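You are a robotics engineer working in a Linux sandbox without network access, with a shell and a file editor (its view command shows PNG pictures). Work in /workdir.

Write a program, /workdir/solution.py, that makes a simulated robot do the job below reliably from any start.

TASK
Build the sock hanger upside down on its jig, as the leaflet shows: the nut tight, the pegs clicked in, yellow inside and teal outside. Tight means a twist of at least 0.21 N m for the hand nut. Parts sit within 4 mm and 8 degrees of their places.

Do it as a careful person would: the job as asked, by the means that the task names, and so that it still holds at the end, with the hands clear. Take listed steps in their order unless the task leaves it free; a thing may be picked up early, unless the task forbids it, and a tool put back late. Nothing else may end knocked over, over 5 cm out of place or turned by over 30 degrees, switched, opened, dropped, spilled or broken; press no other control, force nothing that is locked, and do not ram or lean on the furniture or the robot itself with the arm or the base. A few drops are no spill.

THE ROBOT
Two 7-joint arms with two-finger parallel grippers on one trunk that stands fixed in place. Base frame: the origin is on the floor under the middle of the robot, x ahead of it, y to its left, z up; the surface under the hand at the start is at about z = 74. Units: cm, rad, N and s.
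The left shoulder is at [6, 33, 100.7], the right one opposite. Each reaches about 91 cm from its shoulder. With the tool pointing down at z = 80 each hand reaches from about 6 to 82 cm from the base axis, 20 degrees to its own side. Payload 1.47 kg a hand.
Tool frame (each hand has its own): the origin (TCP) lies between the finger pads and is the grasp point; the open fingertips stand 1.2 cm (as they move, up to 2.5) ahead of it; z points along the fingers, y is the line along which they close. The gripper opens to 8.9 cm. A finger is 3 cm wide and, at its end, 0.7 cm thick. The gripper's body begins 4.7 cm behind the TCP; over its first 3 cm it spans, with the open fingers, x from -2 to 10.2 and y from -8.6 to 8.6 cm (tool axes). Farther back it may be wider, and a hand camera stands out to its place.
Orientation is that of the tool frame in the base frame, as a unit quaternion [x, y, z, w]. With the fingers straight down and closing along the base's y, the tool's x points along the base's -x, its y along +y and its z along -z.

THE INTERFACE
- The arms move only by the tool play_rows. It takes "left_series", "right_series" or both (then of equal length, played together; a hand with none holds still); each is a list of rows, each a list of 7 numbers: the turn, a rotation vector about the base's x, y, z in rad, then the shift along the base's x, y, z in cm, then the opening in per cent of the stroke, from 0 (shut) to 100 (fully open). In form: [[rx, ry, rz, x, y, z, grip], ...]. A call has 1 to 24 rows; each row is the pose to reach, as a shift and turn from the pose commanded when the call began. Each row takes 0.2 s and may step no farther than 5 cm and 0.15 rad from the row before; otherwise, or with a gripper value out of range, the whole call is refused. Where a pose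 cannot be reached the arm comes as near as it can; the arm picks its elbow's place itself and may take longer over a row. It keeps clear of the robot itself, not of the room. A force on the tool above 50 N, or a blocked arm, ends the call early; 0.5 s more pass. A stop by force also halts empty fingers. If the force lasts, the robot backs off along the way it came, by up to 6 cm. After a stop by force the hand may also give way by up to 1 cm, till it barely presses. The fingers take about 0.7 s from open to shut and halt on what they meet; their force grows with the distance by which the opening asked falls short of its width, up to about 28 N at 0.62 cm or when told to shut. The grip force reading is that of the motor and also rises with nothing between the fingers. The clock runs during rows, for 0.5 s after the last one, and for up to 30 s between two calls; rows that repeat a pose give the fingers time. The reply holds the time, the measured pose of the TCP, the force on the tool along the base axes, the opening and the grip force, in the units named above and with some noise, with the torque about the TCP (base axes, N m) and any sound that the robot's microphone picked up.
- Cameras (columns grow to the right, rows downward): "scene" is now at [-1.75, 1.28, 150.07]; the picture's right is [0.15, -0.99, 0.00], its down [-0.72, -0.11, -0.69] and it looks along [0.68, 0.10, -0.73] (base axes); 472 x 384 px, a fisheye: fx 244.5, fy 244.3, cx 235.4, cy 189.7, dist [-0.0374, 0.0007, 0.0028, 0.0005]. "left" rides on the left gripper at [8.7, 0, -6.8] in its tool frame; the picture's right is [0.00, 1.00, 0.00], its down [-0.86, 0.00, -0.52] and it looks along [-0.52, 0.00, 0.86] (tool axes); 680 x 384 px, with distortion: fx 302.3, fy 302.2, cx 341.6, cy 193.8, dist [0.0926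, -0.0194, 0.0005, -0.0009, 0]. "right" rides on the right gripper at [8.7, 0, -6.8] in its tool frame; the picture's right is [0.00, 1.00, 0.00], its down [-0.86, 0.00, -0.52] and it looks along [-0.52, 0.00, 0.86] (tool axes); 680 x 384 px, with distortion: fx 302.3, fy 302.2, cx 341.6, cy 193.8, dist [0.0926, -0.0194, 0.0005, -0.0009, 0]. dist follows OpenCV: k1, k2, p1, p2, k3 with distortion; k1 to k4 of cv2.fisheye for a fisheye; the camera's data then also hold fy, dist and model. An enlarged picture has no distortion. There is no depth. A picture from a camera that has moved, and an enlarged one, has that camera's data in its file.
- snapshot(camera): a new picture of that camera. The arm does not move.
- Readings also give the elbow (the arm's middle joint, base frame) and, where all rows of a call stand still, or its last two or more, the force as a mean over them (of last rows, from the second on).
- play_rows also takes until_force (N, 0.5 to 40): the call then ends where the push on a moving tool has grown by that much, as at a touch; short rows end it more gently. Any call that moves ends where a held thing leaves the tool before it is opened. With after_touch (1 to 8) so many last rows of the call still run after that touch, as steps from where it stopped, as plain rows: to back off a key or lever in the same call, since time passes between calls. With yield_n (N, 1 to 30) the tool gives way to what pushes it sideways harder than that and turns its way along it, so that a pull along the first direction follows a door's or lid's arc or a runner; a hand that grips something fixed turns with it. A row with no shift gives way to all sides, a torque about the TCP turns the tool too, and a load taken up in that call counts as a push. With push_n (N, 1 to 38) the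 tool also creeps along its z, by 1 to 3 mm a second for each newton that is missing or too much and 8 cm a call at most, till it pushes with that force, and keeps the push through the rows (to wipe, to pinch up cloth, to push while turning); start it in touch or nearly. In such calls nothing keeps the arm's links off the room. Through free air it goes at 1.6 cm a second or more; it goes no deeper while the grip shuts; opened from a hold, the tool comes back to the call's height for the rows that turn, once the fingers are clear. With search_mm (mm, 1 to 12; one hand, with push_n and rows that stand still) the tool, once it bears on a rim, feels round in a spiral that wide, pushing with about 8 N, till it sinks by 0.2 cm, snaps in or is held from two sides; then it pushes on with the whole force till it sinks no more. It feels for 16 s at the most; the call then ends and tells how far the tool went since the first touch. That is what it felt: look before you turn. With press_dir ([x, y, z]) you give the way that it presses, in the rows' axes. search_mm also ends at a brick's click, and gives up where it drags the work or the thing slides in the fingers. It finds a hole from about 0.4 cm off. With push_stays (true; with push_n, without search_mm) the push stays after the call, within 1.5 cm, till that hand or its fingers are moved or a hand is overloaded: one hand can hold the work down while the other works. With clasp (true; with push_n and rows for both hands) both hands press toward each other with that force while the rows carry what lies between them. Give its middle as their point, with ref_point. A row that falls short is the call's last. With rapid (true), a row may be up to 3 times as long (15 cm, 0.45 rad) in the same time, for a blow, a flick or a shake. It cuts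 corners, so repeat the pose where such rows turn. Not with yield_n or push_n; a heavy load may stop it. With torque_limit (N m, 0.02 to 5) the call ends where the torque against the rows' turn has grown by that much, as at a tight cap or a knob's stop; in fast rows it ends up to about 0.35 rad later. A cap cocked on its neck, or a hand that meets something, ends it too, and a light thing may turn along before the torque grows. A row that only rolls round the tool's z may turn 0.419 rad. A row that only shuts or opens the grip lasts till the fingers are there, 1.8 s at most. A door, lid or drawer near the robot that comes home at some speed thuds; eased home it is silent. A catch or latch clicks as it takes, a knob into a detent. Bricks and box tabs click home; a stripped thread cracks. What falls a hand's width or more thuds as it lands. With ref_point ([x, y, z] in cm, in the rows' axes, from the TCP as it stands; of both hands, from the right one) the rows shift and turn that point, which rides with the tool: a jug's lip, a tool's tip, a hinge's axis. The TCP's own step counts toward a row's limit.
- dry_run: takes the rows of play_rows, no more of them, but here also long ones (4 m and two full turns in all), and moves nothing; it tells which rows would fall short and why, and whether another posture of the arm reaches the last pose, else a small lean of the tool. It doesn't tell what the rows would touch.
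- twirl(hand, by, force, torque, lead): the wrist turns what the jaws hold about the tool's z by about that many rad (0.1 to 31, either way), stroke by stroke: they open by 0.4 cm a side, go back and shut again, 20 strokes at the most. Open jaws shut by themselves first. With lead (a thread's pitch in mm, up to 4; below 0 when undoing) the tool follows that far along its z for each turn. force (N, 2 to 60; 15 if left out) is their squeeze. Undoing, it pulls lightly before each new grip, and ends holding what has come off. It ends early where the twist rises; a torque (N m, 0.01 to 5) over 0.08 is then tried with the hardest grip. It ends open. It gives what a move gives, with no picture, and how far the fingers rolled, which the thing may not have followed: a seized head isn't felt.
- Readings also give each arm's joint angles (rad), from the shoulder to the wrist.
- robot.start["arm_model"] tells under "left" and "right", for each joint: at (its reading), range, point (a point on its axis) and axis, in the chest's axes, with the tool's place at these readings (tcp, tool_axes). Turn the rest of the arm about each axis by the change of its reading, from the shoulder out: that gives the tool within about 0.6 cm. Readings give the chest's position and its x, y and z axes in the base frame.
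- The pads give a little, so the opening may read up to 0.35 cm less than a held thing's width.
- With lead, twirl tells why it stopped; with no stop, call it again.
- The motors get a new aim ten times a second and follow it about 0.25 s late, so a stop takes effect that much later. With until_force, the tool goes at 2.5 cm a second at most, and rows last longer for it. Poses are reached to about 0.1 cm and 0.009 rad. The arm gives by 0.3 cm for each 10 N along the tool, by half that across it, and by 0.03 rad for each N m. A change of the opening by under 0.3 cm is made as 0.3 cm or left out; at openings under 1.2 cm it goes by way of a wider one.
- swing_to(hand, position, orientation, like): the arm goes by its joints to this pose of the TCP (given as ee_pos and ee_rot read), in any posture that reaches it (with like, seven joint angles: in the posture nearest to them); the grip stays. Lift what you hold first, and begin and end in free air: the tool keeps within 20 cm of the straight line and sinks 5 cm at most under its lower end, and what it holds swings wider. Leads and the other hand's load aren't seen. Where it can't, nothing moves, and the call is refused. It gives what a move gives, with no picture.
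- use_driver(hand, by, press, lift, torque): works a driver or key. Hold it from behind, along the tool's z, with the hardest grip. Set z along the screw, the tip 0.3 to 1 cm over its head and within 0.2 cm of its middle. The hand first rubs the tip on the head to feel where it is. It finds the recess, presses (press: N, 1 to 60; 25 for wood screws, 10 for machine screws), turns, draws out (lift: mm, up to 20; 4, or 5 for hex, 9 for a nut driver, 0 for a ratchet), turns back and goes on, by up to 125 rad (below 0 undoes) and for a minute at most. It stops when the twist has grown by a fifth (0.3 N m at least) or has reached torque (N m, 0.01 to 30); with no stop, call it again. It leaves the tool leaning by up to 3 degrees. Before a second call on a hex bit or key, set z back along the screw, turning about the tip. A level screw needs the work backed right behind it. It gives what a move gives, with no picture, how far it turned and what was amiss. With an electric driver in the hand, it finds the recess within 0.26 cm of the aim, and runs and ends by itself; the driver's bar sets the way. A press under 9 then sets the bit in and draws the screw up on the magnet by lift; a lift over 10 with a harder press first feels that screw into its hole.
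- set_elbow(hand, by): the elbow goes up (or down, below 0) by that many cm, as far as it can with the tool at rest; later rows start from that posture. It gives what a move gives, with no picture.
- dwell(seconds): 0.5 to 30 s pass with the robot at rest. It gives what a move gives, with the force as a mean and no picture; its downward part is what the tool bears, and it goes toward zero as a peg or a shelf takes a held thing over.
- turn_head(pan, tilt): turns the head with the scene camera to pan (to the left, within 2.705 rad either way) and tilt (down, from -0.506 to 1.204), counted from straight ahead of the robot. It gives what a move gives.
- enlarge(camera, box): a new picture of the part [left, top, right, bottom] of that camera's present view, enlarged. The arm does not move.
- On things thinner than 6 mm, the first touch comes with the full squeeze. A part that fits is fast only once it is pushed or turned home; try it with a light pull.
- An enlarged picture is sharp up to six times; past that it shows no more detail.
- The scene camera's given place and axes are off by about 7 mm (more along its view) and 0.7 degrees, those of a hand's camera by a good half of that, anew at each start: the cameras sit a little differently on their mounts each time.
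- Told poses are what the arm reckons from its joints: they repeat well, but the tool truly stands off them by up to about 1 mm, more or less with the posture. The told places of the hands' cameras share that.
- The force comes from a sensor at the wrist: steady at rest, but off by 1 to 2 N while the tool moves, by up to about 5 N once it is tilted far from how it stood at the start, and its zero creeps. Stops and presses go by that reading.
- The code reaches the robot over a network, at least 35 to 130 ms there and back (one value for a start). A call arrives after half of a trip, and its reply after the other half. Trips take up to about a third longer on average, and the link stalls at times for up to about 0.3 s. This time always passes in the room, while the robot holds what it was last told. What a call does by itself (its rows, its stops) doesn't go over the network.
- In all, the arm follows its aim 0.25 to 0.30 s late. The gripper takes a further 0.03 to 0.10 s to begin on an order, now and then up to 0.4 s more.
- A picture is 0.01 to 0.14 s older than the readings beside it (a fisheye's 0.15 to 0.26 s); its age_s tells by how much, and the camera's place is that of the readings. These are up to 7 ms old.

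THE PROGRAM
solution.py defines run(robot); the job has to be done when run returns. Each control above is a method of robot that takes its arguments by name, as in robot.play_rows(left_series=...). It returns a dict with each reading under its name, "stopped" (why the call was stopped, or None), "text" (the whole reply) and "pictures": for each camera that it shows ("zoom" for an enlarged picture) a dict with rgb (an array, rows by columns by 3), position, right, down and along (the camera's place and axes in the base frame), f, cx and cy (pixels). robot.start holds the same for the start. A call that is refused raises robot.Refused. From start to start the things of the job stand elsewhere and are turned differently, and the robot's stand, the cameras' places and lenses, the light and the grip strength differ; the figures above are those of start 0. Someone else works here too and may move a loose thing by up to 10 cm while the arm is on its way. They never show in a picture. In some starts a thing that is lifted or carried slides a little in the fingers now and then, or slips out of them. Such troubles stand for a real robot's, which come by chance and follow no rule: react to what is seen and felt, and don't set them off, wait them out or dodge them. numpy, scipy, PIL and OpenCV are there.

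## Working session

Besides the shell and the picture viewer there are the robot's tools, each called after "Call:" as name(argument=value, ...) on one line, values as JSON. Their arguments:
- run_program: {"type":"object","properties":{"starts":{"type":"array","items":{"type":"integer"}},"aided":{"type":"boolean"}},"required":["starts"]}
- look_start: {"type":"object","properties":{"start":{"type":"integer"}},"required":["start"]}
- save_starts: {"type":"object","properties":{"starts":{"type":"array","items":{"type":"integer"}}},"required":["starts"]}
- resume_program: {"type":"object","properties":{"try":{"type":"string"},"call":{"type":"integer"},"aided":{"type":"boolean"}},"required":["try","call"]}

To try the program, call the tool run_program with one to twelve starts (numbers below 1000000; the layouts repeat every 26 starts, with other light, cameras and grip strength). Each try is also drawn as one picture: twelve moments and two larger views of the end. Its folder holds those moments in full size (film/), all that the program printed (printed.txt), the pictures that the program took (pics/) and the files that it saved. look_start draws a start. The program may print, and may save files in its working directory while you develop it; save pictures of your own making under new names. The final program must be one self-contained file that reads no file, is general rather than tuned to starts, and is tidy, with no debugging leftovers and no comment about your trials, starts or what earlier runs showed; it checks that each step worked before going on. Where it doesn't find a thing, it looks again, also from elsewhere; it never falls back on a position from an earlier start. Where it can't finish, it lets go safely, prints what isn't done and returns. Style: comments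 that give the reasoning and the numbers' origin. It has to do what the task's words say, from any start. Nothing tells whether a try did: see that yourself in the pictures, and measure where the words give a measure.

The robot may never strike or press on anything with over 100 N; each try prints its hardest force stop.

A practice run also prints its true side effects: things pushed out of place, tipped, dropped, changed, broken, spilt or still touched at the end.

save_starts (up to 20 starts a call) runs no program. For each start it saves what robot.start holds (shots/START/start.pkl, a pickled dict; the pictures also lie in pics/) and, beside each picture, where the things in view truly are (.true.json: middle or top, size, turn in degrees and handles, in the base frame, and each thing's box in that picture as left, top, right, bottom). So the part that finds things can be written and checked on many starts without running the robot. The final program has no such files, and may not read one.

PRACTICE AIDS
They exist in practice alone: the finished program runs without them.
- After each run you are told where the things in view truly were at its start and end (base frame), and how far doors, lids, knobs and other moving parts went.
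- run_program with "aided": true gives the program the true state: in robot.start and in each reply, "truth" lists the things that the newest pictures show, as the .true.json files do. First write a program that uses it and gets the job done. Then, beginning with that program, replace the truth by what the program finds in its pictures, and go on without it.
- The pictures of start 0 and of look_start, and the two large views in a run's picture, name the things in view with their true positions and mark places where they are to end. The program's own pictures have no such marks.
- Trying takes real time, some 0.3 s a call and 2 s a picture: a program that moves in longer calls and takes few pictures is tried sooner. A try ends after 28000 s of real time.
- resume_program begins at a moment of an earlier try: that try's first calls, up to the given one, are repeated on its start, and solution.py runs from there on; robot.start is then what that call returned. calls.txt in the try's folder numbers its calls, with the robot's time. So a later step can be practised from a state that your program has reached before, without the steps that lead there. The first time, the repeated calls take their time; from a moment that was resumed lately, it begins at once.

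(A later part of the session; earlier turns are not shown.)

```bash
cd /workdir && cat src/g_bench.py src/d_parts.py
```

```text
# ---------------------------------------------------------------- what stands where
BAR_SEATS = [turn(z=k * np.pi / 3) @ shift(PIN_CIRCLE, 0, BAR_HEIGHT) for k in range(6)]
NEEDED = {BAR: 6, DISC: 1, NUT: 1, PEGS['yellow']: 6, PEGS['teal']: 6}          # in the leaflet's order


class Bench:
    """Everything on the table, as it was last seen."""

    def __init__(self, centre, leaflet):
        self.jig, self.hub, self.leaflet = shift(*centre), shift(*centre), leaflet
        self.rack, self.slots = None, rack_slots()
        self.rack_lost = True
        self.loose = []
        self.sightings = {kind: [] for kind in PEGS.values()}                             # of dropped pegs, since one was last touched
        self.upset = False                           # whether a part may have been dropped or knocked over
        self.bumps = []                              # places where something unseen was in the way
        self.traces = []                             # places to look at first for what is missing, the last one first
        self.filled = {kind: set() for kind in NEEDED}
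        self.swing = np.zeros(6)                     # each bar's turn about its pin; the ribs leave it 4 degrees either way

    def seat(self, kind, k):
        if kind in (DISC, NUT):
            return self.hub @ shift(z=BAR_HEIGHT + DISC_HEIGHT + NUT_HEIGHT * (kind is NUT))
        bar = self.hub @ BAR_SEATS[k] @ turn(z=self.swing[k])
        return bar if kind is BAR else bar @ shift(SOCKET[kind.tint], 0, -PEG_PLUG)

    def fitted(self, *kinds):
        return [Part(kind, self.seat(kind, k)) for kind in kinds or NEEDED for k in sorted(self.filled[kind])]

    def racked(self):
        return [Part(PEGS[tint], self.rack @ slot) for slot, tint in self.slots] if self.rack is not None else []

    def holes(self):
        """The rack's empty holes."""
        return [self.rack @ hole for hole, _ in rack_slots() if all(distance(hole, taken) > 1 for taken, _ in self.slots)]

    def supply(self, kind):
        return [part for part in self.loose + ([] if self.rack_lost else self.racked()) if part.kind is kind]

    def lacking(self, kind):
        return NEEDED[kind] - len(self.filled[kind])

    def take(self, part):
        if part in self.loose:
            self.sightings[part.kind] = []
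        self.loose = [other for other in self.loose if other is not part]
        if self.rack is not None:
            self.slots = [(slot, tint) for slot, tint in self.slots if distance(self.rack @ slot, part.pose) > 1e-6]

    def lay(self, part):
        """Notes a part that has been put down; a peg that stands is in the rack, and a bar falls from an edge onto a side."""
        if part.kind in PEGS.values() and part.upright:
            self.slots.append((inverse(self.rack) @ part.pose, part.kind.tint))
        elif part.kind is BAR:
            level = carry(part.pose, BAR.corners)[:, 2].min()
            self.loose.append(Part(BAR, BAR.resting(part.middle, turn(z=heading(part.pose)) @ BAR.nearest_lie(part.pose), level)))
        else:
            self.loose.append(part)

    def legs(self):
        return [Box(self.jig, (-JIG_LEG[0], y - JIG_LEG[2], TABLE - JIG_TOP), (JIG_LEG[0], y + JIG_LEG[2], -JIG_THICK))
                for y in (-JIG_LEG[1], JIG_LEG[1])]

    def furniture(self):
        """The jig's plate and legs, the hub with its pins and its stud, the leaflet and the rack's board."""
        centre = self.jig[:3, 3]
        solids = [Drum(centre, JIG_RADIUS, JIG_TOP - JIG_THICK, JIG_TOP - 0.15), Drum(centre, RIB_END, JIG_TOP, JIG_TOP + PIN_HEIGHT),
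                  Drum(centre, NUT_BORE, JIG_TOP, JIG_TOP + STUD_HEIGHT), Easel(self.leaflet), *self.legs()]
        if self.rack is not None:
            solids.append(Box(self.rack, BOARD.low, BOARD.high))
        return solids

    def solids(self, but=None):
        parts = [part for part in self.loose + self.racked() + self.fitted() if but is None or distance(part.pose, but.pose) > 1e-6]
        return self.furniture() + [solid for part in parts for solid in part.solids()]

    def vacant(self, kind, pose, gap, but=()):
        """Whether the middle line of a part at this pose keeps the gap to loose parts and to places that were found blocked."""
        solids = [solid for part in self.loose if part not in but for solid in part.solids()]
        return clearance(carry(pose, kind.spine), solids + [Drum(bump, 1, bump[2] - 1, bump[2] + 1) for bump in self.bumps]).min() > gap

    # ---- what hides what
    def hanger_pieces(self, *kinds):
        return [piece for part in self.fitted(*kinds) for piece in part.pieces()]

    def leaflet_piece(self):
        half = LEAFLET_WIDTH / 2 + 0.7
        return carry(self.leaflet, np.vstack([grid([-0.7, LEAFLET_DEPTH], [-half, half], [0]),
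                                              grid([LEAFLET_SETBACK - 0.7, LEAFLET_DEPTH], [-half, half], [LEAFLET_HEIGHT])]))

    def rack_view(self, view):
        """The picture without the pegs in the rack."""
        return view.behind([piece for part in self.racked() for piece in part.pieces()])

    def table_view(self, view):
        """The picture without what the jig, the hanger and the leaflet hide of the table."""
        legs = [carry(leg.pose, grid(*zip(-leg.half, leg.half))) for leg in self.legs()]
        return view.behind([carry(self.jig, barrel(JIG_RADIUS, -JIG_THICK, 0, 48)), self.leaflet_piece(), *legs, *self.hanger_pieces()])

    def plate_view(self, view, kind):
        """The picture without what could pass for this kind of part on the jig's plate; the hub has the disc's colour."""
        hub = [carry(self.hub, barrel(HUB_RADIUS + 0.2, 0, PIN_HEIGHT))] if kind is DISC else []
        return view.behind([*hub, carry(self.hub, barrel(0.7, 0, STUD_HEIGHT)), *self.hanger_pieces()])

    def sighting(self, view, kind):
        """The picture as to a dropped peg: its colour counts where it is not that of a known peg, a socket's ring or the leaflet."""
        known = [piece for part in self.racked() + self.fitted(kind) + self.loose if part.kind is kind for piece in part.pieces()]
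        rings = [carry(self.seat(kind, k), barrel(RING_RADIUS, PEG_PLUG, PEG_PLUG)) for k in self.filled[BAR]]
        explained = view.behind([*known, *rings, self.leaflet_piece()], pixels_for(view, self.jig[:3, 3], 0.3)).hidden
        over = self.rack_view(self.plate_view(view, kind))
        return Sighting(self.table_view(over), over, cv2.morphologyEx(view.tint(kind.tint), cv2.MORPH_CLOSE, np.ones((3, 3))) * (1 - explained))

    # ---- keeping track
    def scan(self, view):
        """Checks the known loose parts that this picture should show, forgets those that have gone, and adds new ones."""
        levels = [level for level in (JIG_TOP, TABLE) if view.eye[2] > level + 4]
        if JIG_TOP in levels:
            self.notice_spin(view)
        table = self.table_view(view)
        self.scan_rack(table)
        table = self.rack_view(table)

        def seen(kind, level):
            return table if level < JIG_TOP else self.plate_view(view, kind)

        for part in list(self.loose):
            there = seen(part.kind, part.middle[2])
            close = np.linalg.norm(part.middle - view.eye) < max(part.range, 40) and view.eye[2] > part.middle[2] + 3.5
            if close and there.shows(carry(part.pose, part.kind.face)).mean() > 0.5:
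                self.loose.remove(part)
                again = None if part.kind in PEGS.values() else spot_again(there, part)
                self.loose += [again] if again else []
        for kind in (BAR, DISC, NUT):
            for level in levels if self.lacking(kind) else ():
                there = seen(kind, level).behind([piece for part in self.loose if part.kind is kind for piece in part.pieces()])
                for part in spot(there, kind, level, self.upset):
                    self.add(self.bed(there, part) if kind is BAR else part)
        for kind in () if self.rack_lost else PEGS.values():
            while len(self.supply(kind)) < self.lacking(kind) and self.find_stray(view, kind):
                pass

    def find_stray(self, view, kind):
        """Looks for a peg that is neither in its place in the rack nor on the hanger, and tells whether it found one."""
        sightings, holes, solids = self.sightings[kind][-2:] + [self.sighting(view, kind)], self.holes(), self.solids()
        found = (spot_stray(sightings, kind, patch, solids, np.array(holes)[:, :3, 3]) for patch in sightings[-1].patches()[:3])
        part = next((part for part in found if part and np.linalg.norm(part.middle - self.jig[:3, 3]) < 62), None)
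        if part is None:
            return False
        self.sightings[kind] = sightings
        hole = min(holes, key=lambda hole: distance(hole, part.pose))
        if part.pose[2, 2] > np.cos(0.1) and distance(hole, part.pose) < 0.7:
            self.lay(Part(kind, shift(*hole[:3, 3]) @ turn(z=heading(part.pose))))
        else:
            self.loose.append(part)
        return True

    def bed(self, view, bar):
        """A bar is sighted as if on the bare table or plate; this lifts it, along the line of sight, onto what it lies on."""
        middle, spine, solids = bar.middle, carry(bar.pose, BAR.spine), self.solids(but=bar)
        if clearance(spine, solids).min() > 0.1 or clearance(spine, self.legs()).min() < 0.1:
            return bar
        rise, tilt = grid(np.arange(0, 3.5, 0.15), sorted(np.linspace(-0.45, 0.45, 13), key=abs)).T
        poses = (shifts(middle + rise[:, None] * (view.eye - middle) / (view.eye - middle)[2])
                 @ turns(tilt[:, None] * unit(np.cross(UP, spine[-1] - spine[0]))) @ shift(*-middle) @ bar.pose)
        clear = clearance(carry(poses, BAR.spine), solids).min(-1) > 0.45
        return clear.any() and settle(view, BAR, poses[clear.argmax()], 0.7) or bar

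    def add(self, part):
        """Takes up a new sighting if a part can lie there; where there are too many, the oldest sighting is stale."""
        away = np.linalg.norm((part.middle - self.jig[:3, 3])[:2])
        if away > (JIG_RADIUS if part.middle[2] > JIG_TOP else 62) or clearance(part.middle[None], self.furniture())[0] < 0.2:
            return
        self.loose = [other for other in self.loose if np.linalg.norm(other.middle - part.middle) > 1.5] + [part]
        if len(self.supply(part.kind)) > self.lacking(part.kind):
            self.loose.remove(next(other for other in self.loose if other.kind is part.kind))

    def scan_rack(self, view):
        """Follows the rack, looks for it anew if it is not where it was, and strikes off pegs that have left it."""
        if not self.slots:
            return
        if self.rack is not None and np.linalg.norm(self.rack[:3, 3] - view.eye) < 45 and view.shows(carry(self.rack, 4 * spokes(12))).mean() > 0.5:
            self.rack_lost = not self.fit_rack(view)
            if self.rack_lost:
                self.traces.append(self.rack[:3, 3])
            for part in () if self.rack_lost else self.racked():
                if plainly_missing(view, part.kind, part.pose):
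                    self.take(part)
                    self.traces.append(part.middle)
        if self.rack_lost:
            rack, share = spot_rack(view, self.slots)
            if share > 0.8:
                self.rack, self.rack_lost = rack, False
                self.fit_rack(view)
            elif share > 0.2:
                self.traces.append(rack[:3, 3])

    def fit_rack(self, view):
        """Tells whether the rack is about where it was, by its pegs or its board, and if so takes in where exactly."""
        pegs = [(slot, PEGS[tint]) for slot, tint in self.slots if view.shows(carry(self.rack @ slot, PEGS[tint].face)).mean() > 0.7]

        def edges(view, pose):
            return [kind.outline(view, pose @ slot).moved(slot) for slot, kind in pegs]

        rack, _ = fit([view], edges, self.rack, [0.5, 0.5, 0, 0, 0, 0.04], (0.6, 0.25, 0.12))
        if sum(looks_like(view, kind, rack @ slot) for slot, kind in pegs) > 0.7 * len(pegs):
            self.rack = rack
            return True
        return fit([self.rack_view(view)], BOARD.edges, self.rack, [0.1, 0.1, 0, 0, 0, 0.01], (0.4, 0.25))[1][0] > 0.6

    def notice_spin(self, view):
        """The hub spins at a touch. Each point that is shown votes for the heading that puts a bar on a white strip."""
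        bars = [inverse(self.hub) @ self.seat(BAR, k) for k in self.filled[BAR]]
        if not bars:
            return
        view, angles = view.behind(self.hanger_pieces(DISC, NUT, *PEGS.values())), np.linspace(-0.5, 0.5, 101)
        along = np.r_[np.arange(0.8, 5, 0.5), np.arange(6.8, 11, 0.5)]                    # not on the hole and the rings
        tracks = np.array([carry(self.hub @ turns(angles[:, None] * UP), np.vstack([carry(bar, grid(along, [y], [z])) for bar in bars]))
                           for y, z in ((0, 0), (-1.6, -0.7), (1.6, -0.7))])
        white = view.read(whiteness(view), tracks)
        votes = ((np.clip(white[0] - white[1:].max(0), 0, 0.25) * 8 - 1) * view.shows(tracks).all(0)).sum(1)
        votes = gaussian_filter1d(votes, 3, mode='nearest')
        if votes.max() > max(votes[50], 0) + 8:
            self.hub = self.hub @ turn(z=angles[votes.argmax()])

    def confirm(self, view, kind, k):
        """Tells whether the picture settles that the part is on its seat or is not; if it is not, the seat counts as free."""
        pose = self.seat(kind, k)
        ring = [carry(pose, barrel(RING_RADIUS + 0.4, PEG_PLUG, PEG_PLUG))] if kind in PEGS.values() else []      # it has the peg's colour
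        if plainly_missing(view.behind(ring), kind, pose):
            self.filled[kind].remove(k)
            self.traces.append(pose[:3, 3])
        return k not in self.filled[kind] or looks_like(view, kind, pose)

    def follow_hub(self, view):
        """Measures the hub anew, by its rim and by the bars on it: it spins at a touch, and has a millimetre of play.

        The disc hides the ribs, so the hub's heading is taken to be the one that most bars agree on.
        Gives how much too high the hub seemed to be.
        """
        self.notice_spin(view)
        bars = {k: inverse(self.hub) @ self.seat(BAR, k) for k in self.filled[BAR]}
        rim_view, bar_view = view.behind(self.hanger_pieces()), view.behind(self.hanger_pieces(DISC, NUT, *PEGS.values()))

        def bar_edges(view, pose):
            found = [BAR.outline(view, pose), *RINGS.values()]
            return [edge.only(bar_view.shows(carry(pose, edge.points)) & (edge.points[:, 0] > 2.5)) for edge in found]

        def edges(view, pose):
            return [edge.moved(bar) for bar in bars.values() for edge in bar_edges(view, pose @ bar)] + rims(rim_view, pose)

        hub, _ = fit([view], edges, self.jig @ turn(z=heading(self.hub)), [0.2, 0.2, 0.12, 0, 0, 0.05 if bars else 0], (0.5, 0.2, 0.12))
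        for k, bar in bars.items():
            if (bar_edges(view, hub @ bar)[0].points[:, 0] > 6).sum() >= 8:
                pose, shares = fit([view], bar_edges, hub @ bar, [0, 0, 0, 0, 0, 0.04], (0.7, 0.25, 0.12))
                self.swing[k] += heading(inverse(hub @ bar) @ pose) * (shares[0] > 0.6)
        common = np.median(self.swing[list(bars)]) if bars else 0.0
        self.swing[list(bars)] -= common
        # A turn of the hub moves a bar's outer half a third more than the same turn about its pin.
        self.hub = shift(z=JIG_TOP - hub[2, 3]) @ hub @ turn(z=0.75 * common)
        return hub[2, 3] - JIG_TOP


# ---------------------------------------------------------------- the loose parts
def barrel(radius, low, high, count=24):
    return np.vstack([radius * spokes(count) + z * UP for z in (low, high)])


def rounded_box(low, high, cut):
    corners, middle = grid(*zip(low, high)), np.add(low, high) / 2
    return np.vstack([corners - cut * np.sign(corners - middle) * (1 - axis) for axis in np.eye(3)])


def prism(*corners):
    """A piece of a peg, from its outline in x and z."""
    return np.array([(x, y, z) for x, z in corners for y in (-PEG_THICK / 2, PEG_THICK / 2)])


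class Kind:
    """A part's shape and looks.

    pieces are convex, each given by its corners. Going outward over the part's outline the mix of red, green and blue
    rises. face is points that show its colour from any side. circles are the edges of holes and rings in its upper face.
    pinches are the ways to take it, each as the point between the pads, the line along which they close, the width,
    how far the tips reach below it, and a cost. lies are the turns in which it rests on a table.
    """

    def __init__(self, name, tint, mix, pieces, face, circles=(), pinches=(), lies=(np.eye(4),), spacing=0.2):
        self.name, self.tint, self.mix, self.pieces, self.face = name, tint, mix, pieces, face
        self.circles, self.pinches, self.lies, self.spacing = list(circles), pinches, lies, spacing
        self.corners = np.vstack(pieces)
        self.low, self.high = self.corners.min(0), self.corners.max(0)
        self.middle = (self.low + self.high) / 2
        spine = np.eye(3)[np.argmax(self.high - self.low)] * np.max(self.high - self.low) / 2
        self.spine = line(self.middle - 0.9 * spine, self.middle + 0.9 * spine, 0.6)
        self.skin = np.vstack([self.corners, self.spine])

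    def at(self, pose):
        return [carry(pose, piece) for piece in self.pieces]

    def outline(self, view, pose):
        eye = carry(inverse(pose), [view.eye])[0]
        axes = pose[:3, :3].T @ view.pose[:3, :3]
        points, along, inner = [], [], []
        for piece in self.pieces:
            local = (piece - eye) @ axes
            hull = piece[cv2.convexHull((local[:, :2] / np.maximum(local[:, 2:], 0.1)).astype(np.float32), returnPoints=False)[:, 0]]
            sides = np.roll(hull, -1, 0) - hull
            reach = np.r_[0, np.cumsum(np.linalg.norm(sides, axis=1))]
            marks = np.arange(self.spacing / 2, reach[-1], self.spacing)
            which = np.searchsorted(reach, marks) - 1
            along.append(unit(sides[which]))
            points.append(hull[which] + along[-1] * (marks - reach[which])[:, None])
            inner.append(points[-1] - piece.mean(0))
        points, along, inner = np.vstack(points), np.vstack(along), np.vstack(inner)
        outward = unit(np.cross(along, points - eye))
        outward *= np.sign((outward * inner).sum(1))[:, None]
        beyond = points + outward * 2.5 * np.linalg.norm(points - eye, axis=1)[:, None] / view.focal[0]
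        return Edge(points, along, outward, self.mix).only(view.read(view.cover(self.at(pose)), carry(pose, beyond)) < 0.5)

    def edges(self, view, pose):
        facing = unit(view.eye - carry(pose, [self.middle])[0]) @ pose[:3, 2] > 0.3
        return [self.outline(view, pose)] + (self.circles if facing else [])

    def nearest_lie(self, pose):
        return max(self.lies, key=lambda lie: lie[2, :3] @ pose[2, :3])

    def resting(self, point, turned, level):
        """The pose, turned so, with its middle over the point and its lowest corner on the level."""
        pose = turned @ shift(*-self.middle)
        return shift(point[0], point[1], level - carry(pose, self.corners)[:, 2].min()) @ pose


X, Y = np.eye(3)[:2]
RINGS = {'yellow': Edge.circle((SOCKET['yellow'], 0, 0), RING_RADIUS, (0, 0, 1), 24),
         'teal': Edge.circle((SOCKET['teal'], 0, 0), RING_RADIUS, (1, 0, 0), 24)}
# A bar is best held just outside the hub's ribs: near the hole, so that a push on the pin has little leverage on the grip.
BAR = Kind('bar', None, (-0.7, 0, -0.7), [rounded_box((BAR_FROM, -BAR_WIDTH / 2, -BAR_HEIGHT), (BAR_TO, BAR_WIDTH / 2, 0), 0.12)],
           line(X, 11 * X), [Edge.circle((0, 0, 0), PIN_HOLE_RADIUS, (1, 0, 0), 24), *RINGS.values()],
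           [((x, 0, -BAR_HEIGHT / 2), axis, width, 0.4, 0.12 * abs(x - 4.5))
            for x in np.arange(0.5, 13) for axis, width in ((Y, BAR_WIDTH), (UP, BAR_HEIGHT))],
           [turn(x=quarter * np.pi / 2) for quarter in range(4)], spacing=0.5)
DISC = Kind('disc', 'blue', (0.7, 0, -0.7),
            [barrel(DISC_RADIUS, -DISC_HEIGHT, DISC_PLATE - DISC_HEIGHT, 48), barrel(BOSS_RADIUS, -DISC_HEIGHT, 0)],
            barrel(3.6, -1.3, -1.2, 12), [Edge.circle((0, 0, 0), DISC_BORE, (0, 0, 1), 24)],
            [((0, 0, -0.7), axis, 2 * BOSS_RADIUS, 0.3, 0) for axis in spokes(24)[:12]], spacing=0.4)
NUT = Kind('nut', 'red', (-0.7, 0.7, 0), [barrel(NUT_RADIUS, -NUT_HEIGHT, 0)],
           barrel(1.1, -0.7, 0, 12), [Edge.circle((0, 0, 0), NUT_BORE, (1, 0, 0), 24)],
           [((0, 0, -NUT_HEIGHT / 2), axis, NUT_WIDTH, 0.4, 0) for axis in spokes(24)[:12]])
# Plug, collar, rod, the two levers, and the jaws with their nearly parallel waist.
PEG_PIECES = [barrel(0.275, 0, PEG_PLUG, 12), barrel(0.55, PEG_PLUG, 1.3, 16), barrel(0.18, 1.3, 4.4, 8),
              *[prism((side * 0.92, 1.78), (side * 0.7, 1.75), (side * 0.28, 4.45), (side * 0.61, 4.45)) for side in (-1, 1)],
              prism((-0.61, 4.4), (-0.57, 6.0), (-0.3, PEG_HEIGHT), (0.3, PEG_HEIGHT), (0.57, 6.0), (0.61, 4.4))]
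# A peg is held by its jaws; only to fetch a dropped one also by their edges, by the levers, or end to end.
PEG_PINCHES = [((0, 0, 5.6), Y, PEG_THICK, 1.0, 0), ((0, 0, 4.9), Y, PEG_THICK, 1.0, 1.5)] + [
    (z * UP, axis, width, bite, cost + 1 - bite) for bite in (1.0, 0.3) for z, axis, width, cost in (
        (5.6, Y, PEG_THICK, 6), (5.6, X, 1.2, 6), (3.0, Y, PEG_THICK, 7), (1.8, X, 1.84, 8), (PEG_HEIGHT / 2, UP, PEG_HEIGHT, 8))]
PEG_LIES = [turn(x=side * np.pi / 2) for side in (-1, 1)] + [turn(y=side * (np.pi / 2 + 0.08)) for side in (-1, 1)]     # flat, and on a lever
PEGS = {tint: Kind(tint + ' peg', tint, mix, PEG_PIECES, line(2.2 * UP, 6.8 * UP, 0.3), (), PEG_PINCHES, PEG_LIES)
        for tint, mix in (('yellow', (-0.4, 0, 1)), ('teal', (1, -0.6, 0)))}
# The rack's frame: origin in the middle of its board, at the height of the pegs' tips.
BOARD = Kind('rack', 'wood', (-2.0, 2.0, 0), [grid([-0.5, 0.5], [-0.5, 0.5], [0, 1]) * RACK_SIZE + (TABLE - PEG_IN_RACK) * UP], None, spacing=0.5)


class Part:
    """A part and where it is; range is how far the camera was that saw it there."""

    def __init__(self, kind, pose, range=0.0):
        self.kind, self.pose, self.range = kind, pose, range

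    @property
    def middle(self):
        return carry(self.pose, [self.kind.middle])[0]

    @property
    def upright(self):
        return self.pose[2, 2] > 0.9

    def pieces(self):
        return self.kind.at(self.pose)

    def solids(self):
        if self.kind in (DISC, NUT) and self.upright:
            return [Drum(piece.mean(0), np.ptp(piece[:, 0]) / 2, piece[:, 2].min(), piece[:, 2].max()) for piece in self.pieces()]
        return [Box(self.pose, self.kind.low, self.kind.high)]
```

```bash
cd /workdir && cat src/h_plan.py src/a_head.py
```

```text
# ---------------------------------------------------------------- how to take a part and where to put it
APPROACH = 4.5                                       # from here the camera has the whole part between the open fingers
HOVER = {BAR: 3.2, DISC: 5.0, NUT: 3.6, **dict.fromkeys(PEGS.values(), 3.2)}

# Plain grasps come before awkward ones; at last those are tried whose lean and swing lie between the usual steps.
TIERS = [(2.0, 0, 0), (4.0, 0, 0), (6.0, 0, 0)] + [(np.inf, *between) for between in grid([0, -0.05, 0.05], [0, -0.05, 0.05])]

Grasp = namedtuple('Grasp', 'tool held width opening cost')       # held is the part's pose in the tool frame
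Target = namedtuple('Target', 'seat pose cost')                   # seat is None for a place to rest and take it anew
Plan = namedtuple('Plan', 'hand part grasp way_out target')


def grasps(part, dearest, more_lean=0.0, more_swing=0.0):
    """The ways to take a part with the fingers closing level, up to a cost, as a Grasp of arrays.

    A leaning tool holds with the lower corner of its fingertips. Beside the jig's rim or at the end of the arm's reach
    a part is held off the pads' middle (by side), or taken askew (by swing), so that the closing fingers turn it square.
    """
    kind, found = part.kind, []
    leans, swings = 0.15 * np.arange(-7, 8), 0.15 * (np.zeros(1) if kind in (DISC, NUT) else np.arange(-6, 7))
    ways = grid(leans + more_lean, (0, np.pi), swings + more_swing, (1.7, 1.0), [0] if kind is BAR else np.arange(-3, 4) * 0.42)
    costs = abs(ways) @ [1.5, 0, 4, 0, 1.5] + 2 * (ways[:, 2] != 0) + 1.2 * (1.7 - ways[:, 3])
    floor = carry(part.pose, kind.corners)[:, 2].min()
    for point, axis, width, bite, cost in kind.pinches:
        point, across = carry(part.pose, [point])[0], part.pose[:3, :3] @ axis
        if abs(across[2]) > 0.35:
            continue
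        down = unit(across * across[2] - UP)
        frame = np.eye(4)
        frame[:3, :3] = np.column_stack([np.cross(across, down), across, down])
        # Where the pinched point lies on the 3 cm wide pad: off its middle, and in from its tip.
        bite, sine, cosine = min(bite, point[2] - floor - 0.28), np.sin(ways[:, 0]), np.cos(ways[:, 0])
        off = np.sign(sine) * np.maximum(np.minimum(3 * abs(sine), 1.0), 1.5 - (bite - 0.1 * cosine) / (abs(sine) + 1e-6)) + ways[:, 4]
        depth = (bite - 1.5 * abs(sine) + off * sine) / cosine
        openings = width / np.cos(ways[:, 2]) + 2.4 * abs(np.tan(ways[:, 2])) + ways[:, 3]
        fits = (abs(off) < 1.3) & (depth > 0.08) & (openings < STROKE + 0.15) & (cost + costs < dearest)
        if not fits.any():
            continue
        lean, flip, swing = ways[fits, :3].T
        square = frame @ turns(flip[:, None] * UP) @ turns(lean[:, None] * Y) @ shifts(
            np.column_stack([off[fits], 0 * lean, depth[fits] - tip_ahead(width)]))
        found.append(Grasp(shift(*point) @ turns(swing[:, None] * UP) @ square, inverse(shift(*point) @ square) @ part.pose,
                           np.full(len(lean), width), np.minimum(openings[fits], STROKE), cost + costs[fits]))
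    return Grasp(*map(np.concatenate, zip(*found))) if found else None


def seats(bench, kind, shoulder, parts=()):
    """The free seats for these parts. Round ones go on at any spin, and pegs best with their levers along the bar, as in the leaflet.

    Those far from the shoulder are filled first, while there is still a choice among the parts; those beside the rack
    last, since a peg there stands in the way of taking the others.
    """
    targets, racked = [], [part.middle for part in bench.racked()] if kind in PEGS.values() else []
    for k in sorted(set(range(NEEDED[kind])) - bench.filled[kind]):
        seat = Part(kind, bench.seat(kind, k))
        far = max(0, np.linalg.norm((seat.middle - shoulder)[:2]) - 64)
        close = max([0] + [14 - np.linalg.norm((seat.middle - peg)[:2]) for peg in racked])
        for spin in ([0] if kind is BAR else np.arange(12) * np.pi / 6) if bench.vacant(kind, seat.pose, 0.7, parts) else ():
            across = kind in PEGS.values() and abs(np.sin(spin)) > 0.1
            targets.append(Target(k, seat.pose @ turn(z=spin), 5.0 * across - 0.2 * far + 0.15 * close))
    return targets


def free_places(bench, kind, poses, cost, gap):
    """Targets at those poses that the part can come down on with this gap to everything but what it is to rest on."""
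    solids, rises = bench.solids(), np.arange(gap + 1, 9)[:, None, None] * UP
    return [Target(None, pose, cost) for pose in poses if clearance(carry(pose, kind.skin) + rises, solids).min() > gap]


def between_bars(bench, kind, radius, turned):
    """Poses on the jig's plate in each gap between the bars' seats where nothing lies, turned so from the outward direction."""
    gaps = [bench.jig @ turn(z=heading(bench.hub) + (k + 0.5) * np.pi / 3) @ shift(radius) for k in range(6)]
    poses = [kind.resting(gap[:3, 3], turn(z=heading(gap)) @ pose, JIG_TOP) for gap in gaps for pose in turned]
    return [pose for pose in poses if bench.vacant(kind, pose, 2.2)]


def rests(bench, kind):
    """The rack's empty holes for a peg; for the other parts, places on the jig's plate, which both hands reach."""
    if kind in PEGS.values():
        return free_places(bench, kind, [hole @ turn(z=spin) for hole in bench.holes() for spin in np.arange(12) * np.pi / 6], 6.0, 1.0)
    spins = [turn(z=spin) for spin in np.arange(0, 2 * np.pi, np.pi if kind is BAR else np.pi / 3)]
    return [Target(None, pose, 6.0) for pose in between_bars(bench, kind, 12.3 if kind is BAR else 11.3, spins)]


def tipping_places(bench, bar):
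    """For a bar that has rolled: set down on an edge, 1.07 rad back toward upright, it falls the rest of a quarter turn.

    It would fall back from less than 0.86 rad. Its held end and the lower finger have to be beyond the plate's rim.
    """
    roll = np.arctan2(bar.pose[2, 1], bar.pose[2, 2])
    rolls = [angle - 1.07 * np.sign(angle) for angle in (roll, roll - 2 * np.pi * np.sign(roll)) if abs(angle) < np.pi + 0.5]
    return [Target(None, pose, 6.0) for pose in between_bars(bench, BAR, 13.2, [turn(z=end) @ turn(x=roll) for end in (0, np.pi) for roll in rolls])]


def clearings(bench, kind, pose):
    """Free places on the table on both sides of the jig, for a part to lie there on the side that is undermost in this pose."""
    lie = kind.nearest_lie(pose)
    poses = [kind.resting(bench.jig[:2, 3] + offset, turn(z=spin) @ lie, TABLE)
             for offset in grid([-8, -2, 4, 10], [-38, -32, -26, 26, 32, 38]) for spin in np.arange(8) * np.pi / 4]
    solids = bench.solids()
    return [Target(None, pose, 9.0) for pose in poses if clearance(carry(pose, kind.skin) + 4 * UP, solids).min() > 4 and bench.vacant(kind, pose, 0.5)]


def hold_cost(kind, held):
    """How ill each hold suits the part's seat."""
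    tool = inverse(held)
    if kind is BAR:
        # Held far from its hole, a bar turns in the fingers when it meets the pin. The camera sees most from the hole's side.
        tips = carry(tool, [(0, 0, tip_ahead(BAR_WIDTH))])[..., 0, 0]
        return np.where(tips > 9, np.inf, 0.8 * (tool[..., 0, 0] > 0))
    if kind is NUT:
        # The wrist turns it about the tool's axis.
        return np.where((tool[..., 2, 2] > -np.cos(0.07)) | (np.linalg.norm(held[..., :2, 3], axis=-1) > 0.4), np.inf, 0)
    if kind is DISC:
        return np.zeros(held.shape[:-2])
    return np.where(carry(tool, [(0, 0, tip_ahead(PEG_THICK))])[..., 0, 2] < 2.8, np.inf, 0)       # a peg is pushed home by its jaws


def reach_cost(slack):
    """The arm follows to within 0.1 cm of full stretch, but grows soft in the last half cm."""
    return np.where(slack > 0.12, 0.3 * np.maximum(0, 4 - slack) + 8 * np.maximum(0, 0.7 - slack), np.inf)


def put_costs(hand, kind, tools, helds, targets):
    """What it costs to bring each hold from its tool pose to each target; infinite where the arm does not reach."""
    ends = np.array([target.pose for target in targets]) @ inverse(helds)[:, None]
    slack = np.minimum(hand.slack(ends), hand.slack(shift(z=HOVER[kind] + 3) @ ends))
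    costs = np.array([target.cost for target in targets]) + reach_cost(slack - 0.3) + hand.effort(tools[:, None], ends)
    costs += np.where([target.seat is not None for target in targets], hold_cost(kind, helds)[:, None], 0)
    return np.where(ends[..., 2, 2] < -0.42, costs, np.inf)


def tips_over(tool):
    """Whether one finger is under the part, as when a bar is set on its edge."""
    return abs(tool[2, 1]) > 0.7


def release_opening(tool, width):
    return width + (2.4 if tips_over(tool) else 1.2)


def can_put(hand, held, width, target, solids, least=0.0):
    """Whether the hand has room to come down on the target and to open there."""
    tool = target.pose @ inverse(held)
    return hand.room(shifts(np.array([0, 1.5, 3, 5, 8])[:, None] * UP) @ tool, release_opening(tool, width), solids).min() > least


def way_in(tool):
    """The poses by which a hand comes down from above and then goes along its fingers to this one."""
    ready = tool @ shift(z=-APPROACH)
    return np.vstack([shifts(np.array([9, 5, 2])[:, None] * UP) @ ready, ready @ shifts(np.linspace(0, APPROACH, 4)[:, None] * UP)])


def way_out(hand, part, grasp, solids):
    """The poses by which hand and part get to where they can rise freely, as from under the jig's rim; None if there are none."""
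    if hand.room(way_in(grasp.tool), grasp.opening, solids).min() < 0:
        return None
    load = carry(grasp.tool @ grasp.held, part.kind.skin)
    racked = part.kind in PEGS.values() and part.upright
    first = UP * (PEG_PLUG + 0.25 if racked else 0.3)
    gap = clearance(load + first, solids).min()
    if gap < 0.1 and np.linalg.norm(turn_between(grasp.tool @ grasp.held, part.pose)) > 0.01:
        return None                                  # the closing fingers would turn it against something
    backs = [-far * grasp.tool[:3, 2] for far in (3, 6, 9)]
    for aside in [UP, 2.5 * UP] + backs + [far * ray + rise * UP for far in (1.5, 3, 5, 8, 11) for rise in (1.5, 3.5) for ray in spokes(12)]:
        offsets = first + np.vstack([line(0 * UP, aside), aside + line(UP, 8 * UP)])
        gaps, path = clearance(load + offsets[:, None], solids).min(1), shifts(offsets) @ grasp.tool
        if gaps.min() > min(gap - 0.02, 0.35) and gaps[-9:].min() > 0.6 and hand.slack(path).min() > 0:
            room = hand.room(path, grasp.width, solids)
            tight = np.flatnonzero(room[-8:] < 0.3)
            if room.min() > 0:
                return [path[0], path[-9], *path[-8:][tight[-1:]]]
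    return None


def hidden_share(eyes, points, solids):
    """For each eye, the share of the points that the solids hide from it."""
    return (clearance(np.linspace(points + 0.5 * UP, eyes[..., None, :], 25)[1:], solids).min(0) < 0.1).mean(-1)


def nearest_shoulder(hands, parts):
    return min((hand.shoulder for hand in hands), key=lambda shoulder: sum(np.linalg.norm(part.middle - shoulder) for part in parts))


def open_grasps(part, tier, solids):
    """The grasps of a tier, less those that a few of the hand's points already rule out."""
    grasp = grasps(part, *tier)
    if grasp is None:
        return None
    openings, free = grasp.opening.round(1), np.zeros(len(grasp.cost), bool)
    for opening in np.unique(openings):
        free[openings == opening] = clearance(carry(grasp.tool[openings == opening], hand_points(opening)[0][::7]), solids).min(-1) > 0.2
    return Grasp(*(field[free] for field in grasp)) if free.any() else None


def shun_cost(tools, shunned):
    """Tool poses within about 3 cm and 0.35 rad of one that has failed are avoided, and ruled out after a second failure."""
    failures = sum((np.exp(-((tools - pose)[:, :3] ** 2 * [4, 4, 4, 0.1]).sum((1, 2))) for pose in shunned), np.zeros(len(tools)))
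    return np.where(failures > 1.2, np.inf, 3 * failures)


def plan_transfer(bench, hands, parts, targets, tier, shunned=(), useful=lambda target: True):
    """The cheapest way to take one of the parts to one of the useful targets, or None.

    Reach is weighed for all ways at once; room takes longer and is checked in the order of cost.
    """
    ways, solids = [], {part: bench.solids(but=part) for part in parts}
    for part in parts if targets else ():
        grasp = open_grasps(part, tier, solids[part])
        for hand in hands if grasp else ():
            slack = np.min([hand.slack(tool) for tool in (grasp.tool, grasp.tool @ shift(z=-APPROACH), shift(z=8) @ grasp.tool)], 0)
            cost = grasp.cost + shun_cost(grasp.tool, shunned) + reach_cost(slack) + hand.effort(hand.pose, grasp.tool) + 0.6 * hand.parked
            reached = np.argsort(cost)[:min((cost < tier[0] + 3).sum(), 1500)]
            costs = cost[reached, None] + put_costs(hand, part.kind, grasp.tool[reached], grasp.held[reached], targets)
            ways += [(row.min(), hand, part, Grasp(*(field[k] for field in grasp)), row) for k, row in zip(reached, costs)]
    best = (np.inf, None)
    for least, hand, part, grasp, row in sorted(ways, key=lambda way: way[0]):
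        if least >= best[0]:
            break
        out = way_out(hand, part, grasp, solids[part])
        if out and hidden_share((grasp.tool @ shift(z=-APPROACH) @ hand.mount)[:3, 3], carry(part.pose, part.kind.face), solids[part]) > 0.5:
            row = row + 3                            # the last look would not show the part
        for index in np.argsort(row) if out else ():
            if row[index] < best[0] and can_put(hand, grasp.held, grasp.width, targets[index], solids[part]) and useful(targets[index]):
                best = row[index], Plan(hand, part, grasp, out, targets[index])
    return best[1]


def leads_on(bench, hands, kind, tier, onward):
    """A test of whether a part that is put on a target can be taken from there to one of the onward(part) targets."""
    verdicts = {}

    def useful(target):
        key, part = target.pose.tobytes(), Part(kind, target.pose)
        if key not in verdicts:
            verdicts[key] = target.seat is not None or plan_transfer(bench, hands, [part], onward(part), tier)
        return verdicts[key]

    return useful


def plan_next(bench, hands, parts, shunned):
    """For each tier of grasps the direct way comes before the one by a resting place; a clearing is the last resort."""
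    kind = parts[0].kind
    goals, stops = seats(bench, kind, nearest_shoulder(hands, parts), parts), rests(bench, kind)
    rolled = [part for part in parts if kind is BAR and not part.upright]
    to_seat = leads_on(bench, hands, kind, TIERS[0], lambda part: goals)
    to_stop = leads_on(bench, hands, kind, (8.0, 0, 0), lambda part: tipping_places(bench, part) if kind is BAR and not part.upright else goals + stops)
    for tier in TIERS:
        plan = plan_transfer(bench, hands, parts, goals, tier, shunned) or plan_transfer(bench, hands, parts, stops, tier, shunned, to_seat)
        for part in rolled:
            plan = plan or plan_transfer(bench, hands, [part], tipping_places(bench, part), tier, shunned)
        for part in parts if tier[0] == np.inf else ():
            plan = plan or plan_transfer(bench, hands, [part], clearings(bench, kind, part.pose), tier, shunned, to_stop)
        if plan:
            return plan
    return None


def plan_drag(bench, hands, part, shunned):
    """For a lying part that no grasp gets at: a hand, its pose with the shut fingertips on the part, and the way to draw it.

    A leaning tool bears with the lower edge of its fingertips. The best way ends with most free space over and round the part.
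    """
    solids, spine, skin = bench.solids(but=part), carry(part.pose, part.kind.spine), carry(part.pose, part.kind.skin)
    ways = np.vstack([far * spokes(12) for far in (2.5, 5, 8)])
    paths = np.linspace(0 * ways, ways, 9, axis=1)
    gaps = clearance(skin + 0.4 * UP + paths[:, :, None], solids).min(-1)
    space = np.minimum(clearance(spine + ways[:, None, None] + np.arange(2, 12, 2)[:, None, None] * UP, solids), 4).mean((1, 2))
    stays = np.linalg.norm((part.middle + ways - bench.jig[:3, 3])[:, :2], axis=1) < (JIG_RADIUS - 1.5 if part.middle[2] > JIG_TOP else 45)
    costs = np.where((gaps.min(1) > np.minimum(gaps[:, 0] - 0.1, 0.2)) & stays, 0.04 * np.linalg.norm(ways, axis=1) - space, np.inf)
    lean, spin = grid([0, 0.25, -0.25, 0.5, -0.5, 0.75, -0.75, 1.0, -1.0], np.arange(12) * np.pi / 6).T
    tips = turns(spin[:, None] * UP) @ FINGERS_DOWN @ turns(lean[:, None] * Y) @ shifts(np.outer(1.4 * np.sign(lean), X) - tip_ahead(0) * UP)
    points = sorted(spine[1:-1:2] + (skin[:, 2].max() - part.middle[2]) * UP, key=lambda point: np.linalg.norm(point - part.middle))
    tools = np.array([shift(*point) @ tip for tip in tips for point in points])
    tools = tools[shun_cost(tools, shunned) < 1.5]
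    for hand in sorted(hands, key=lambda hand: np.linalg.norm(hand.shoulder - part.middle)):
        free = [tool for tool in tools[np.minimum(hand.slack(tools), hand.slack(tools @ shift(z=-APPROACH))) > 1]
                if hand.room(way_in(tool), 0, solids).min() > 0]
        for k in np.argsort(costs)[:min(np.isfinite(costs).sum(), 12)]:
            for tool in free:
                path = shifts(np.vstack([paths[k], ways[k] + 3 * UP])) @ tool
                if hand.slack(path).min() > 0.5 and hand.room(path, 0, solids).min() > 0:
                    return hand, tool, ways[k]
    return None


def plan_put(bench, hand, kind, held, targets, useful=lambda target: True):
    """The best target for what the hand holds as it does now, or None; the fingers' gap may be used up for that."""
    costs = put_costs(hand, kind, hand.pose[None], held[None], targets)[0] if targets else []
    reached, solids = [targets[k] for k in np.argsort(costs) if np.isfinite(costs[k])], bench.solids()
    return next((target for target in reached if can_put(hand, held, hand.span, target, solids, -0.22) and useful(target)), None)


def vantage(bench, hands, points, far, screens, last_eye):
    """A hand and a tool pose from which its camera sees most of the points past the screens, from this far, and not as last time."""
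    tilt, bearing, roll = grid([0.1, 0.35, 0.6, 0.85], np.arange(12) * np.pi / 6, np.arange(12) * np.pi / 6).T
    # The fingers hide the lower third of the picture, so the camera aims 0.15 rad under the points.
    cameras = (shift(*points.mean(0)) @ turns(bearing[:, None] * UP) @ turns(tilt[:, None] * Y) @ turns(roll[:, None] * UP)
               @ shift(z=far) @ turn(x=np.pi - 0.15))
    demerit = 5 * hidden_share(cameras[:, :3, 3], points, screens) + 1.5 * np.exp(-((cameras[:, :3, 3] - last_eye) ** 2).sum(1) / 10 ** 2)
    ways = []
    for hand in hands:
        tools = cameras @ inverse(hand.mount)
        costs = demerit + tilt + (1 + tools[:, 2, 2]) * 3 + 2 * hand.effort(hand.pose, tools) + 0.3 * hand.parked
        ways += [(cost, hand, tool) for cost, tool, slack in zip(costs, tools, hand.slack(tools)) if slack > 2 and tool[2, 2] < -0.65]
    solids = bench.solids()
    for _, hand, tool in sorted(ways, key=lambda way: way[0]):
        if hand.room(tool[None], STROKE, solids)[0] > 2.5:
            return hand, tool
    return None, None
"""Builds the sock hanger upside down on its jig: six arms, the locking disc, the hand nut, the yellow and the teal pegs.

Lengths are cm, angles rad, forces N; poses are 4x4 matrices in the base frame unless a name says otherwise.
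The hanger's arms are called bars here, to tell them from the robot's arms.
"""
import contextlib
import copy
import functools
import itertools
from collections import namedtuple

import cv2
import numpy as np
from scipy.ndimage import gaussian_filter1d, map_coordinates
from scipy.spatial.transform import Rotation

# ---------------------------------------------------------------- sizes of the kit, measured in its pictures and by touch
TABLE = 74.0
JIG_TOP, JIG_RADIUS, JIG_THICK = 81.68, 15.5, 1.35
JIG_LEG = (11.2, 9.95, 1.55)                         # half its length, how far it stands to the side, half its thickness
HUB_RADIUS = 4.68                                    # of the jig's opening; the hub lies flush in it and can spin
PIN_CIRCLE, PIN_HEIGHT = 2.7, 1.25
RIB_END, RIB_HEIGHT = 4.6, 1.0
STUD_HEIGHT = 4.65
# A bar's frame: origin on its upper face over the pin's hole, x toward the sockets.
BAR_FROM, BAR_TO, BAR_WIDTH, BAR_HEIGHT = -0.65, 13.05, 1.2, 1.4
SOCKET = {'yellow': 5.8, 'teal': 11.8}
PIN_HOLE_RADIUS, SOCKET_RADIUS, RING_RADIUS = 0.385, 0.3, 0.52
# The disc's and the nut's frames: origin in the middle of the upper face.
DISC_RADIUS, DISC_PLATE, DISC_HEIGHT, BOSS_RADIUS, DISC_BORE = 4.4, 0.4, 1.6, 1.5, 0.55
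NUT_RADIUS, NUT_WIDTH, NUT_HEIGHT, NUT_BORE = 1.57, 3.3, 1.4, 0.52       # the radius is the mean, the width is over its lobes
# A peg's frame: origin at the stem's tip, z up the peg, x across its two levers.
PEG_HEIGHT, PEG_THICK, PEG_PLUG = 7.3, 1.2, 0.8
PEG_IN_RACK = TABLE + 0.7
RACK_PITCH, RACK_SIZE = (4.5, 4.2), (12.8, 15.8, 1.5)
# The leaflet's frame: origin in the middle of its front foot, x toward its back.
LEAFLET_WIDTH, LEAFLET_HEIGHT, LEAFLET_SETBACK, LEAFLET_DEPTH = 42.0, 26.6, 14.1, 19.0

# ---------------------------------------------------------------- the robot, from its description and its arm model
STROKE = 8.9
UPPER_ARM, FOREARM, WRIST_OFFSET, WRIST_TO_TCP = 29.77, 35.12, 7.6, 24.68
FOREARM_SKEW = 0.22                                  # of the fifth joint's axis from the line between elbow and wrist
FINGERS_DOWN = np.diag([-1.0, 1.0, -1.0, 1.0])
CAMERA_MOUNT = np.array([[0, -0.8559, -0.5171, 8.7], [1, 0, 0, 0], [0, -0.5171, 0.8559, -6.84], [0, 0, 0, 1]])
UP = np.array([0.0, 0.0, 1.0])


class Trouble(Exception):
    """A step did not work out; the caller tidies up, looks again and tries anew."""


class DeadEnd(Trouble):
    """A trouble that another try would not mend."""


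class Stuck(DeadEnd):
    """No part of the kind that is due can be seen or reached."""


# ---------------------------------------------------------------- poses
def shift(x=0.0, y=0.0, z=0.0):
    pose = np.eye(4)
    pose[:3, 3] = x, y, z
    return pose


def turn(x=0.0, y=0.0, z=0.0):
    pose = np.eye(4)
    pose[:3, :3] = Rotation.from_rotvec([x, y, z]).as_matrix()
    return pose


def nudge(six):
    """A small change of pose: a shift, then a turn."""
    return shift(*six[:3]) @ turn(*six[3:6])


def shifts(offsets):
    poses = np.tile(np.eye(4), (len(offsets), 1, 1))
    poses[:, :3, 3] = offsets
    return poses


def turns(vectors):
    poses = np.tile(np.eye(4), (len(vectors), 1, 1))
    poses[:, :3, :3] = Rotation.from_rotvec(vectors).as_matrix()
    return poses


def inverse(pose):
    return np.linalg.inv(pose)


def carry(pose, points):
    """Points given in a pose's frame, in the frame that the pose is given in; takes stacks of poses too."""
    return np.asarray(points, float) @ np.swapaxes(pose[..., :3, :3], -1, -2) + pose[..., None, :3, 3]


def unit(vectors):
    return vectors / np.maximum(np.linalg.norm(vectors, axis=-1, keepdims=True), 1e-9)


def heading(pose):
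    return np.arctan2(pose[1, 0], pose[0, 0])


def nearest_turn(angle, to, period=2 * np.pi):
    return to + (angle - to + period / 2) % period - period / 2


def turn_between(start, end):
    return Rotation.from_matrix(end[:3, :3] @ start[:3, :3].T).as_rotvec()


def distance(a, b):
    return float(np.linalg.norm(a[:3, 3] - b[:3, 3]))


def near(a, b, shift_within, turn_within):
    return distance(a, b) < shift_within and np.linalg.norm(turn_between(a, b)) < turn_within


def spokes(count):
    angles = np.arange(count) * 2 * np.pi / count
    return np.stack([np.cos(angles), np.sin(angles), np.zeros(count)], 1)


def grid(*axes):
    return np.array(list(itertools.product(*axes)), float)


def sheet(middle, half, cell):
    """A level square of points round middle: x grows with the row, y with the column."""
    steps = cell * np.arange(-round(half / cell), round(half / cell) + 1)
    return np.asarray(middle, float) + np.stack(np.meshgrid(steps, steps, [0.0], indexing='ij'), -1)[:, :, 0]


def line(start, end, spacing=1.0):
    start, end = np.asarray(start, float), np.asarray(end, float)
    return np.linspace(start, end, int(np.ceil(np.linalg.norm(end - start) / spacing)) + 1)
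```

```bash
cd /workdir && sed -n 252,277p src/i_job.py; grep -n "def plainly_missing" -A22 src/f_spot.py; grep -n "def looks_like" -A22 src/f_spot.py; cat rec.py
```

```text
    # ---- putting it on
    def put(self, hand, target):
        """Brings what the hand holds over its place, aims by the camera, and sets it there."""
        bench, kind = self.bench, hand.kind
        for _ in range(5):
            if target is None:
                raise Trouble(f'there is no place for the {kind.name} as it lies in the fingers')
            if not near(hand.pose, shift(z=HOVER[kind]) @ target.pose @ inverse(hand.held), 2.5, 0.25):
                self.go(hand, shift(z=HOVER[kind] + 3) @ target.pose @ inverse(hand.held))
            stopped = hand.move(shift(z=HOVER[kind]) @ target.pose @ inverse(hand.held), step=0.75, rest=1, until_force=8)
            if not hand.holds(hand.span):
                raise Trouble(f'the {kind.name} slipped out of the fingers')
            if stopped:
                raise Trouble(f'the {kind.name} met something over its place')
            view = hand.look()
            self.measure_hold(hand, view)
            view = view.behind(kind.at(view.tool @ hand.held))
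            if target.seat is not None:
                spin = inverse(bench.seat(kind, target.seat)) @ target.pose
                hand.correct_height(view, bench.follow_hub(view))
                target = target._replace(pose=bench.seat(kind, target.seat) @ spin)
            if plan_put(bench, hand, kind, hand.held, [target]) is None:
                goals = seats(bench, kind, hand.shoulder)
                target = plan_put(bench, hand, kind, hand.held, goals + rests(bench, kind), leads_on(bench, self.hands, kind, TIERS[0], lambda part: goals))
                continue
36:def plainly_missing(view, kind, pose):
37-    """Glare may bleach a face and a pose may be off, so the colour has to be lacking up to 0.8 cm round the whole shape."""
38-    if kind is BAR:
39-        return likeness(view, kind, pose) < -0.6
40-    shape, width = view.cover(kind.at(pose)), 2 * pixels_for(view, pose[:3, 3], 0.8) + 1
41-    colour = (view.tint(kind.tint) > 0.5) * cv2.dilate(shape, np.ones((width, width))) * (1 - view.hidden)
42-    return view.shows(carry(pose, kind.face)).mean() > 0.5 and colour.sum() < 0.08 * (shape * (1 - view.hidden)).sum()
43-
44-
45-def settle(view, kind, pose, span):
46-    """Fits a part that rests on something level; gives it, or None if it is not there."""
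47-    middle = carry(pose, [kind.middle])[0]
48-    spin = 0 if kind in (DISC, NUT) else 0.2
49-    pose, shares = fit([view], kind.edges, pose, [span, span, 0, 0, 0, spin], (span, span / 2.5, 0.12), shift(*middle))
50-    return Part(kind, pose, np.linalg.norm(middle - view.eye)) if shares[0] > 0.4 and looks_like(view, kind, pose) else None
51-
52-
53-def spot_round(view, kind, level):
54-    """The disc or the nut: a spot of its colour and size, with none of that colour round it."""
55-    cell, radius = 0.3, kind.high[0]
56-    points = ground(view, level + (0.4 if kind is DISC else 0.9), cell)
57-    tint, shown = view.plan(view.tint(kind.tint), points)
58-    shown = shown.astype(np.float32)
28:def looks_like(view, kind, pose):
29-    return likeness(view, kind, pose) > 0.2
30-
31-
32-def pixels_for(view, point, length):
33-    return max(1, round(length * view.focal[0] / np.linalg.norm(point - view.eye)))
34-
35-
36-def plainly_missing(view, kind, pose):
37-    """Glare may bleach a face and a pose may be off, so the colour has to be lacking up to 0.8 cm round the whole shape."""
38-    if kind is BAR:
39-        return likeness(view, kind, pose) < -0.6
40-    shape, width = view.cover(kind.at(pose)), 2 * pixels_for(view, pose[:3, 3], 0.8) + 1
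41-    colour = (view.tint(kind.tint) > 0.5) * cv2.dilate(shape, np.ones((width, width))) * (1 - view.hidden)
42-    return view.shows(carry(pose, kind.face)).mean() > 0.5 and colour.sum() < 0.08 * (shape * (1 - view.hidden)).sum()
43-
44-
45-def settle(view, kind, pose, span):
46-    """Fits a part that rests on something level; gives it, or None if it is not there."""
47-    middle = carry(pose, [kind.middle])[0]
48-    spin = 0 if kind in (DISC, NUT) else 0.2
49-    pose, shares = fit([view], kind.edges, pose, [span, span, 0, 0, 0, spin], (span, span / 2.5, 0.12), shift(*middle))
50-    return Part(kind, pose, np.linalg.norm(middle - view.eye)) if shares[0] > 0.4 and looks_like(view, kind, pose) else None


import pickle as _pk, traceback as _tb, time as _tm
_KINDS={k.name:k for k in NEEDED}
class Rec:
    def __init__(s,robot):
        s._r=robot; s.start=robot.start; s.Refused=robot.Refused; s.log=[('start',{},robot.start)]; s.states={}; s.base=0
        if '_STATE' in globals():
            st=_pk.loads(_STATE); s.base=st['call']; s.start=dict(s.dwell(seconds=0.5)); s.start['arm_model']=st['arm_model']
    def __getattr__(s,name):
        f=getattr(s._r,name)
        def g(**k):
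            r=f(**k); s.log.append((name,k,r)); return r
        return g
def _dump(job):
    b=job.bench; R=job.robot; call=len(R.log)-1+R.base
    R.states[call]=_pk.dumps(dict(call=call,arm_model=R.start['arm_model'],hands=[(h.mount,h.sag,h.parked,h.opening) for h in job.hands],
        bench={k:v for k,v in b.__dict__.items() if k not in('loose','filled','sightings')},loose=[(p.kind.name,p.pose,p.range) for p in b.loose],filled={k.name:v for k,v in b.filled.items()}))
    return call
def _load(job):
    st=_pk.loads(_STATE); b=job.bench=Bench(np.zeros(3),np.eye(4)); b.__dict__.update(st['bench'])
    b.loose=[Part(_KINDS[n],p,r) for n,p,r in st['loose']]; b.filled={_KINDS[n]:v for n,v in st['filled'].items()}
    for h,(h.mount,h.sag,h.parked,h.opening) in zip(job.hands,st['hands']): h.note(h.reply)
_transfer=Job.pick
def _tr(self,kind):
    print('@',_dump(self),kind.name,'cpu %.0f'%_tm.process_time()); return _transfer(self,kind)
Job.pick=_tr
if '_STATE' in globals(): Job.survey=_load
import builtins as _bi
_said=set()
_dbg=open('dbg.txt','w')
def print(*a):
    t=' '.join(map(str,a)); _dbg.write(t+'\n'); _dbg.flush()
    if t.startswith(('Trouble','No pic','Not fin','The sock','!')) and t[:40] not in _said and (len(_said)<12 or t[0]!='T'): _said.add(t[:40]); _bi.print(t[:150])
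_run=run
def run(robot):
    robot=Rec(robot)
    try: _run(robot)
    except Exception: print('!',_tb.format_exc()[-1500:])
    finally:
        _pk.dump(robot.log,open('log.pkl','wb')); _pk.dump(robot.states,open('states.pkl','wb'))
```

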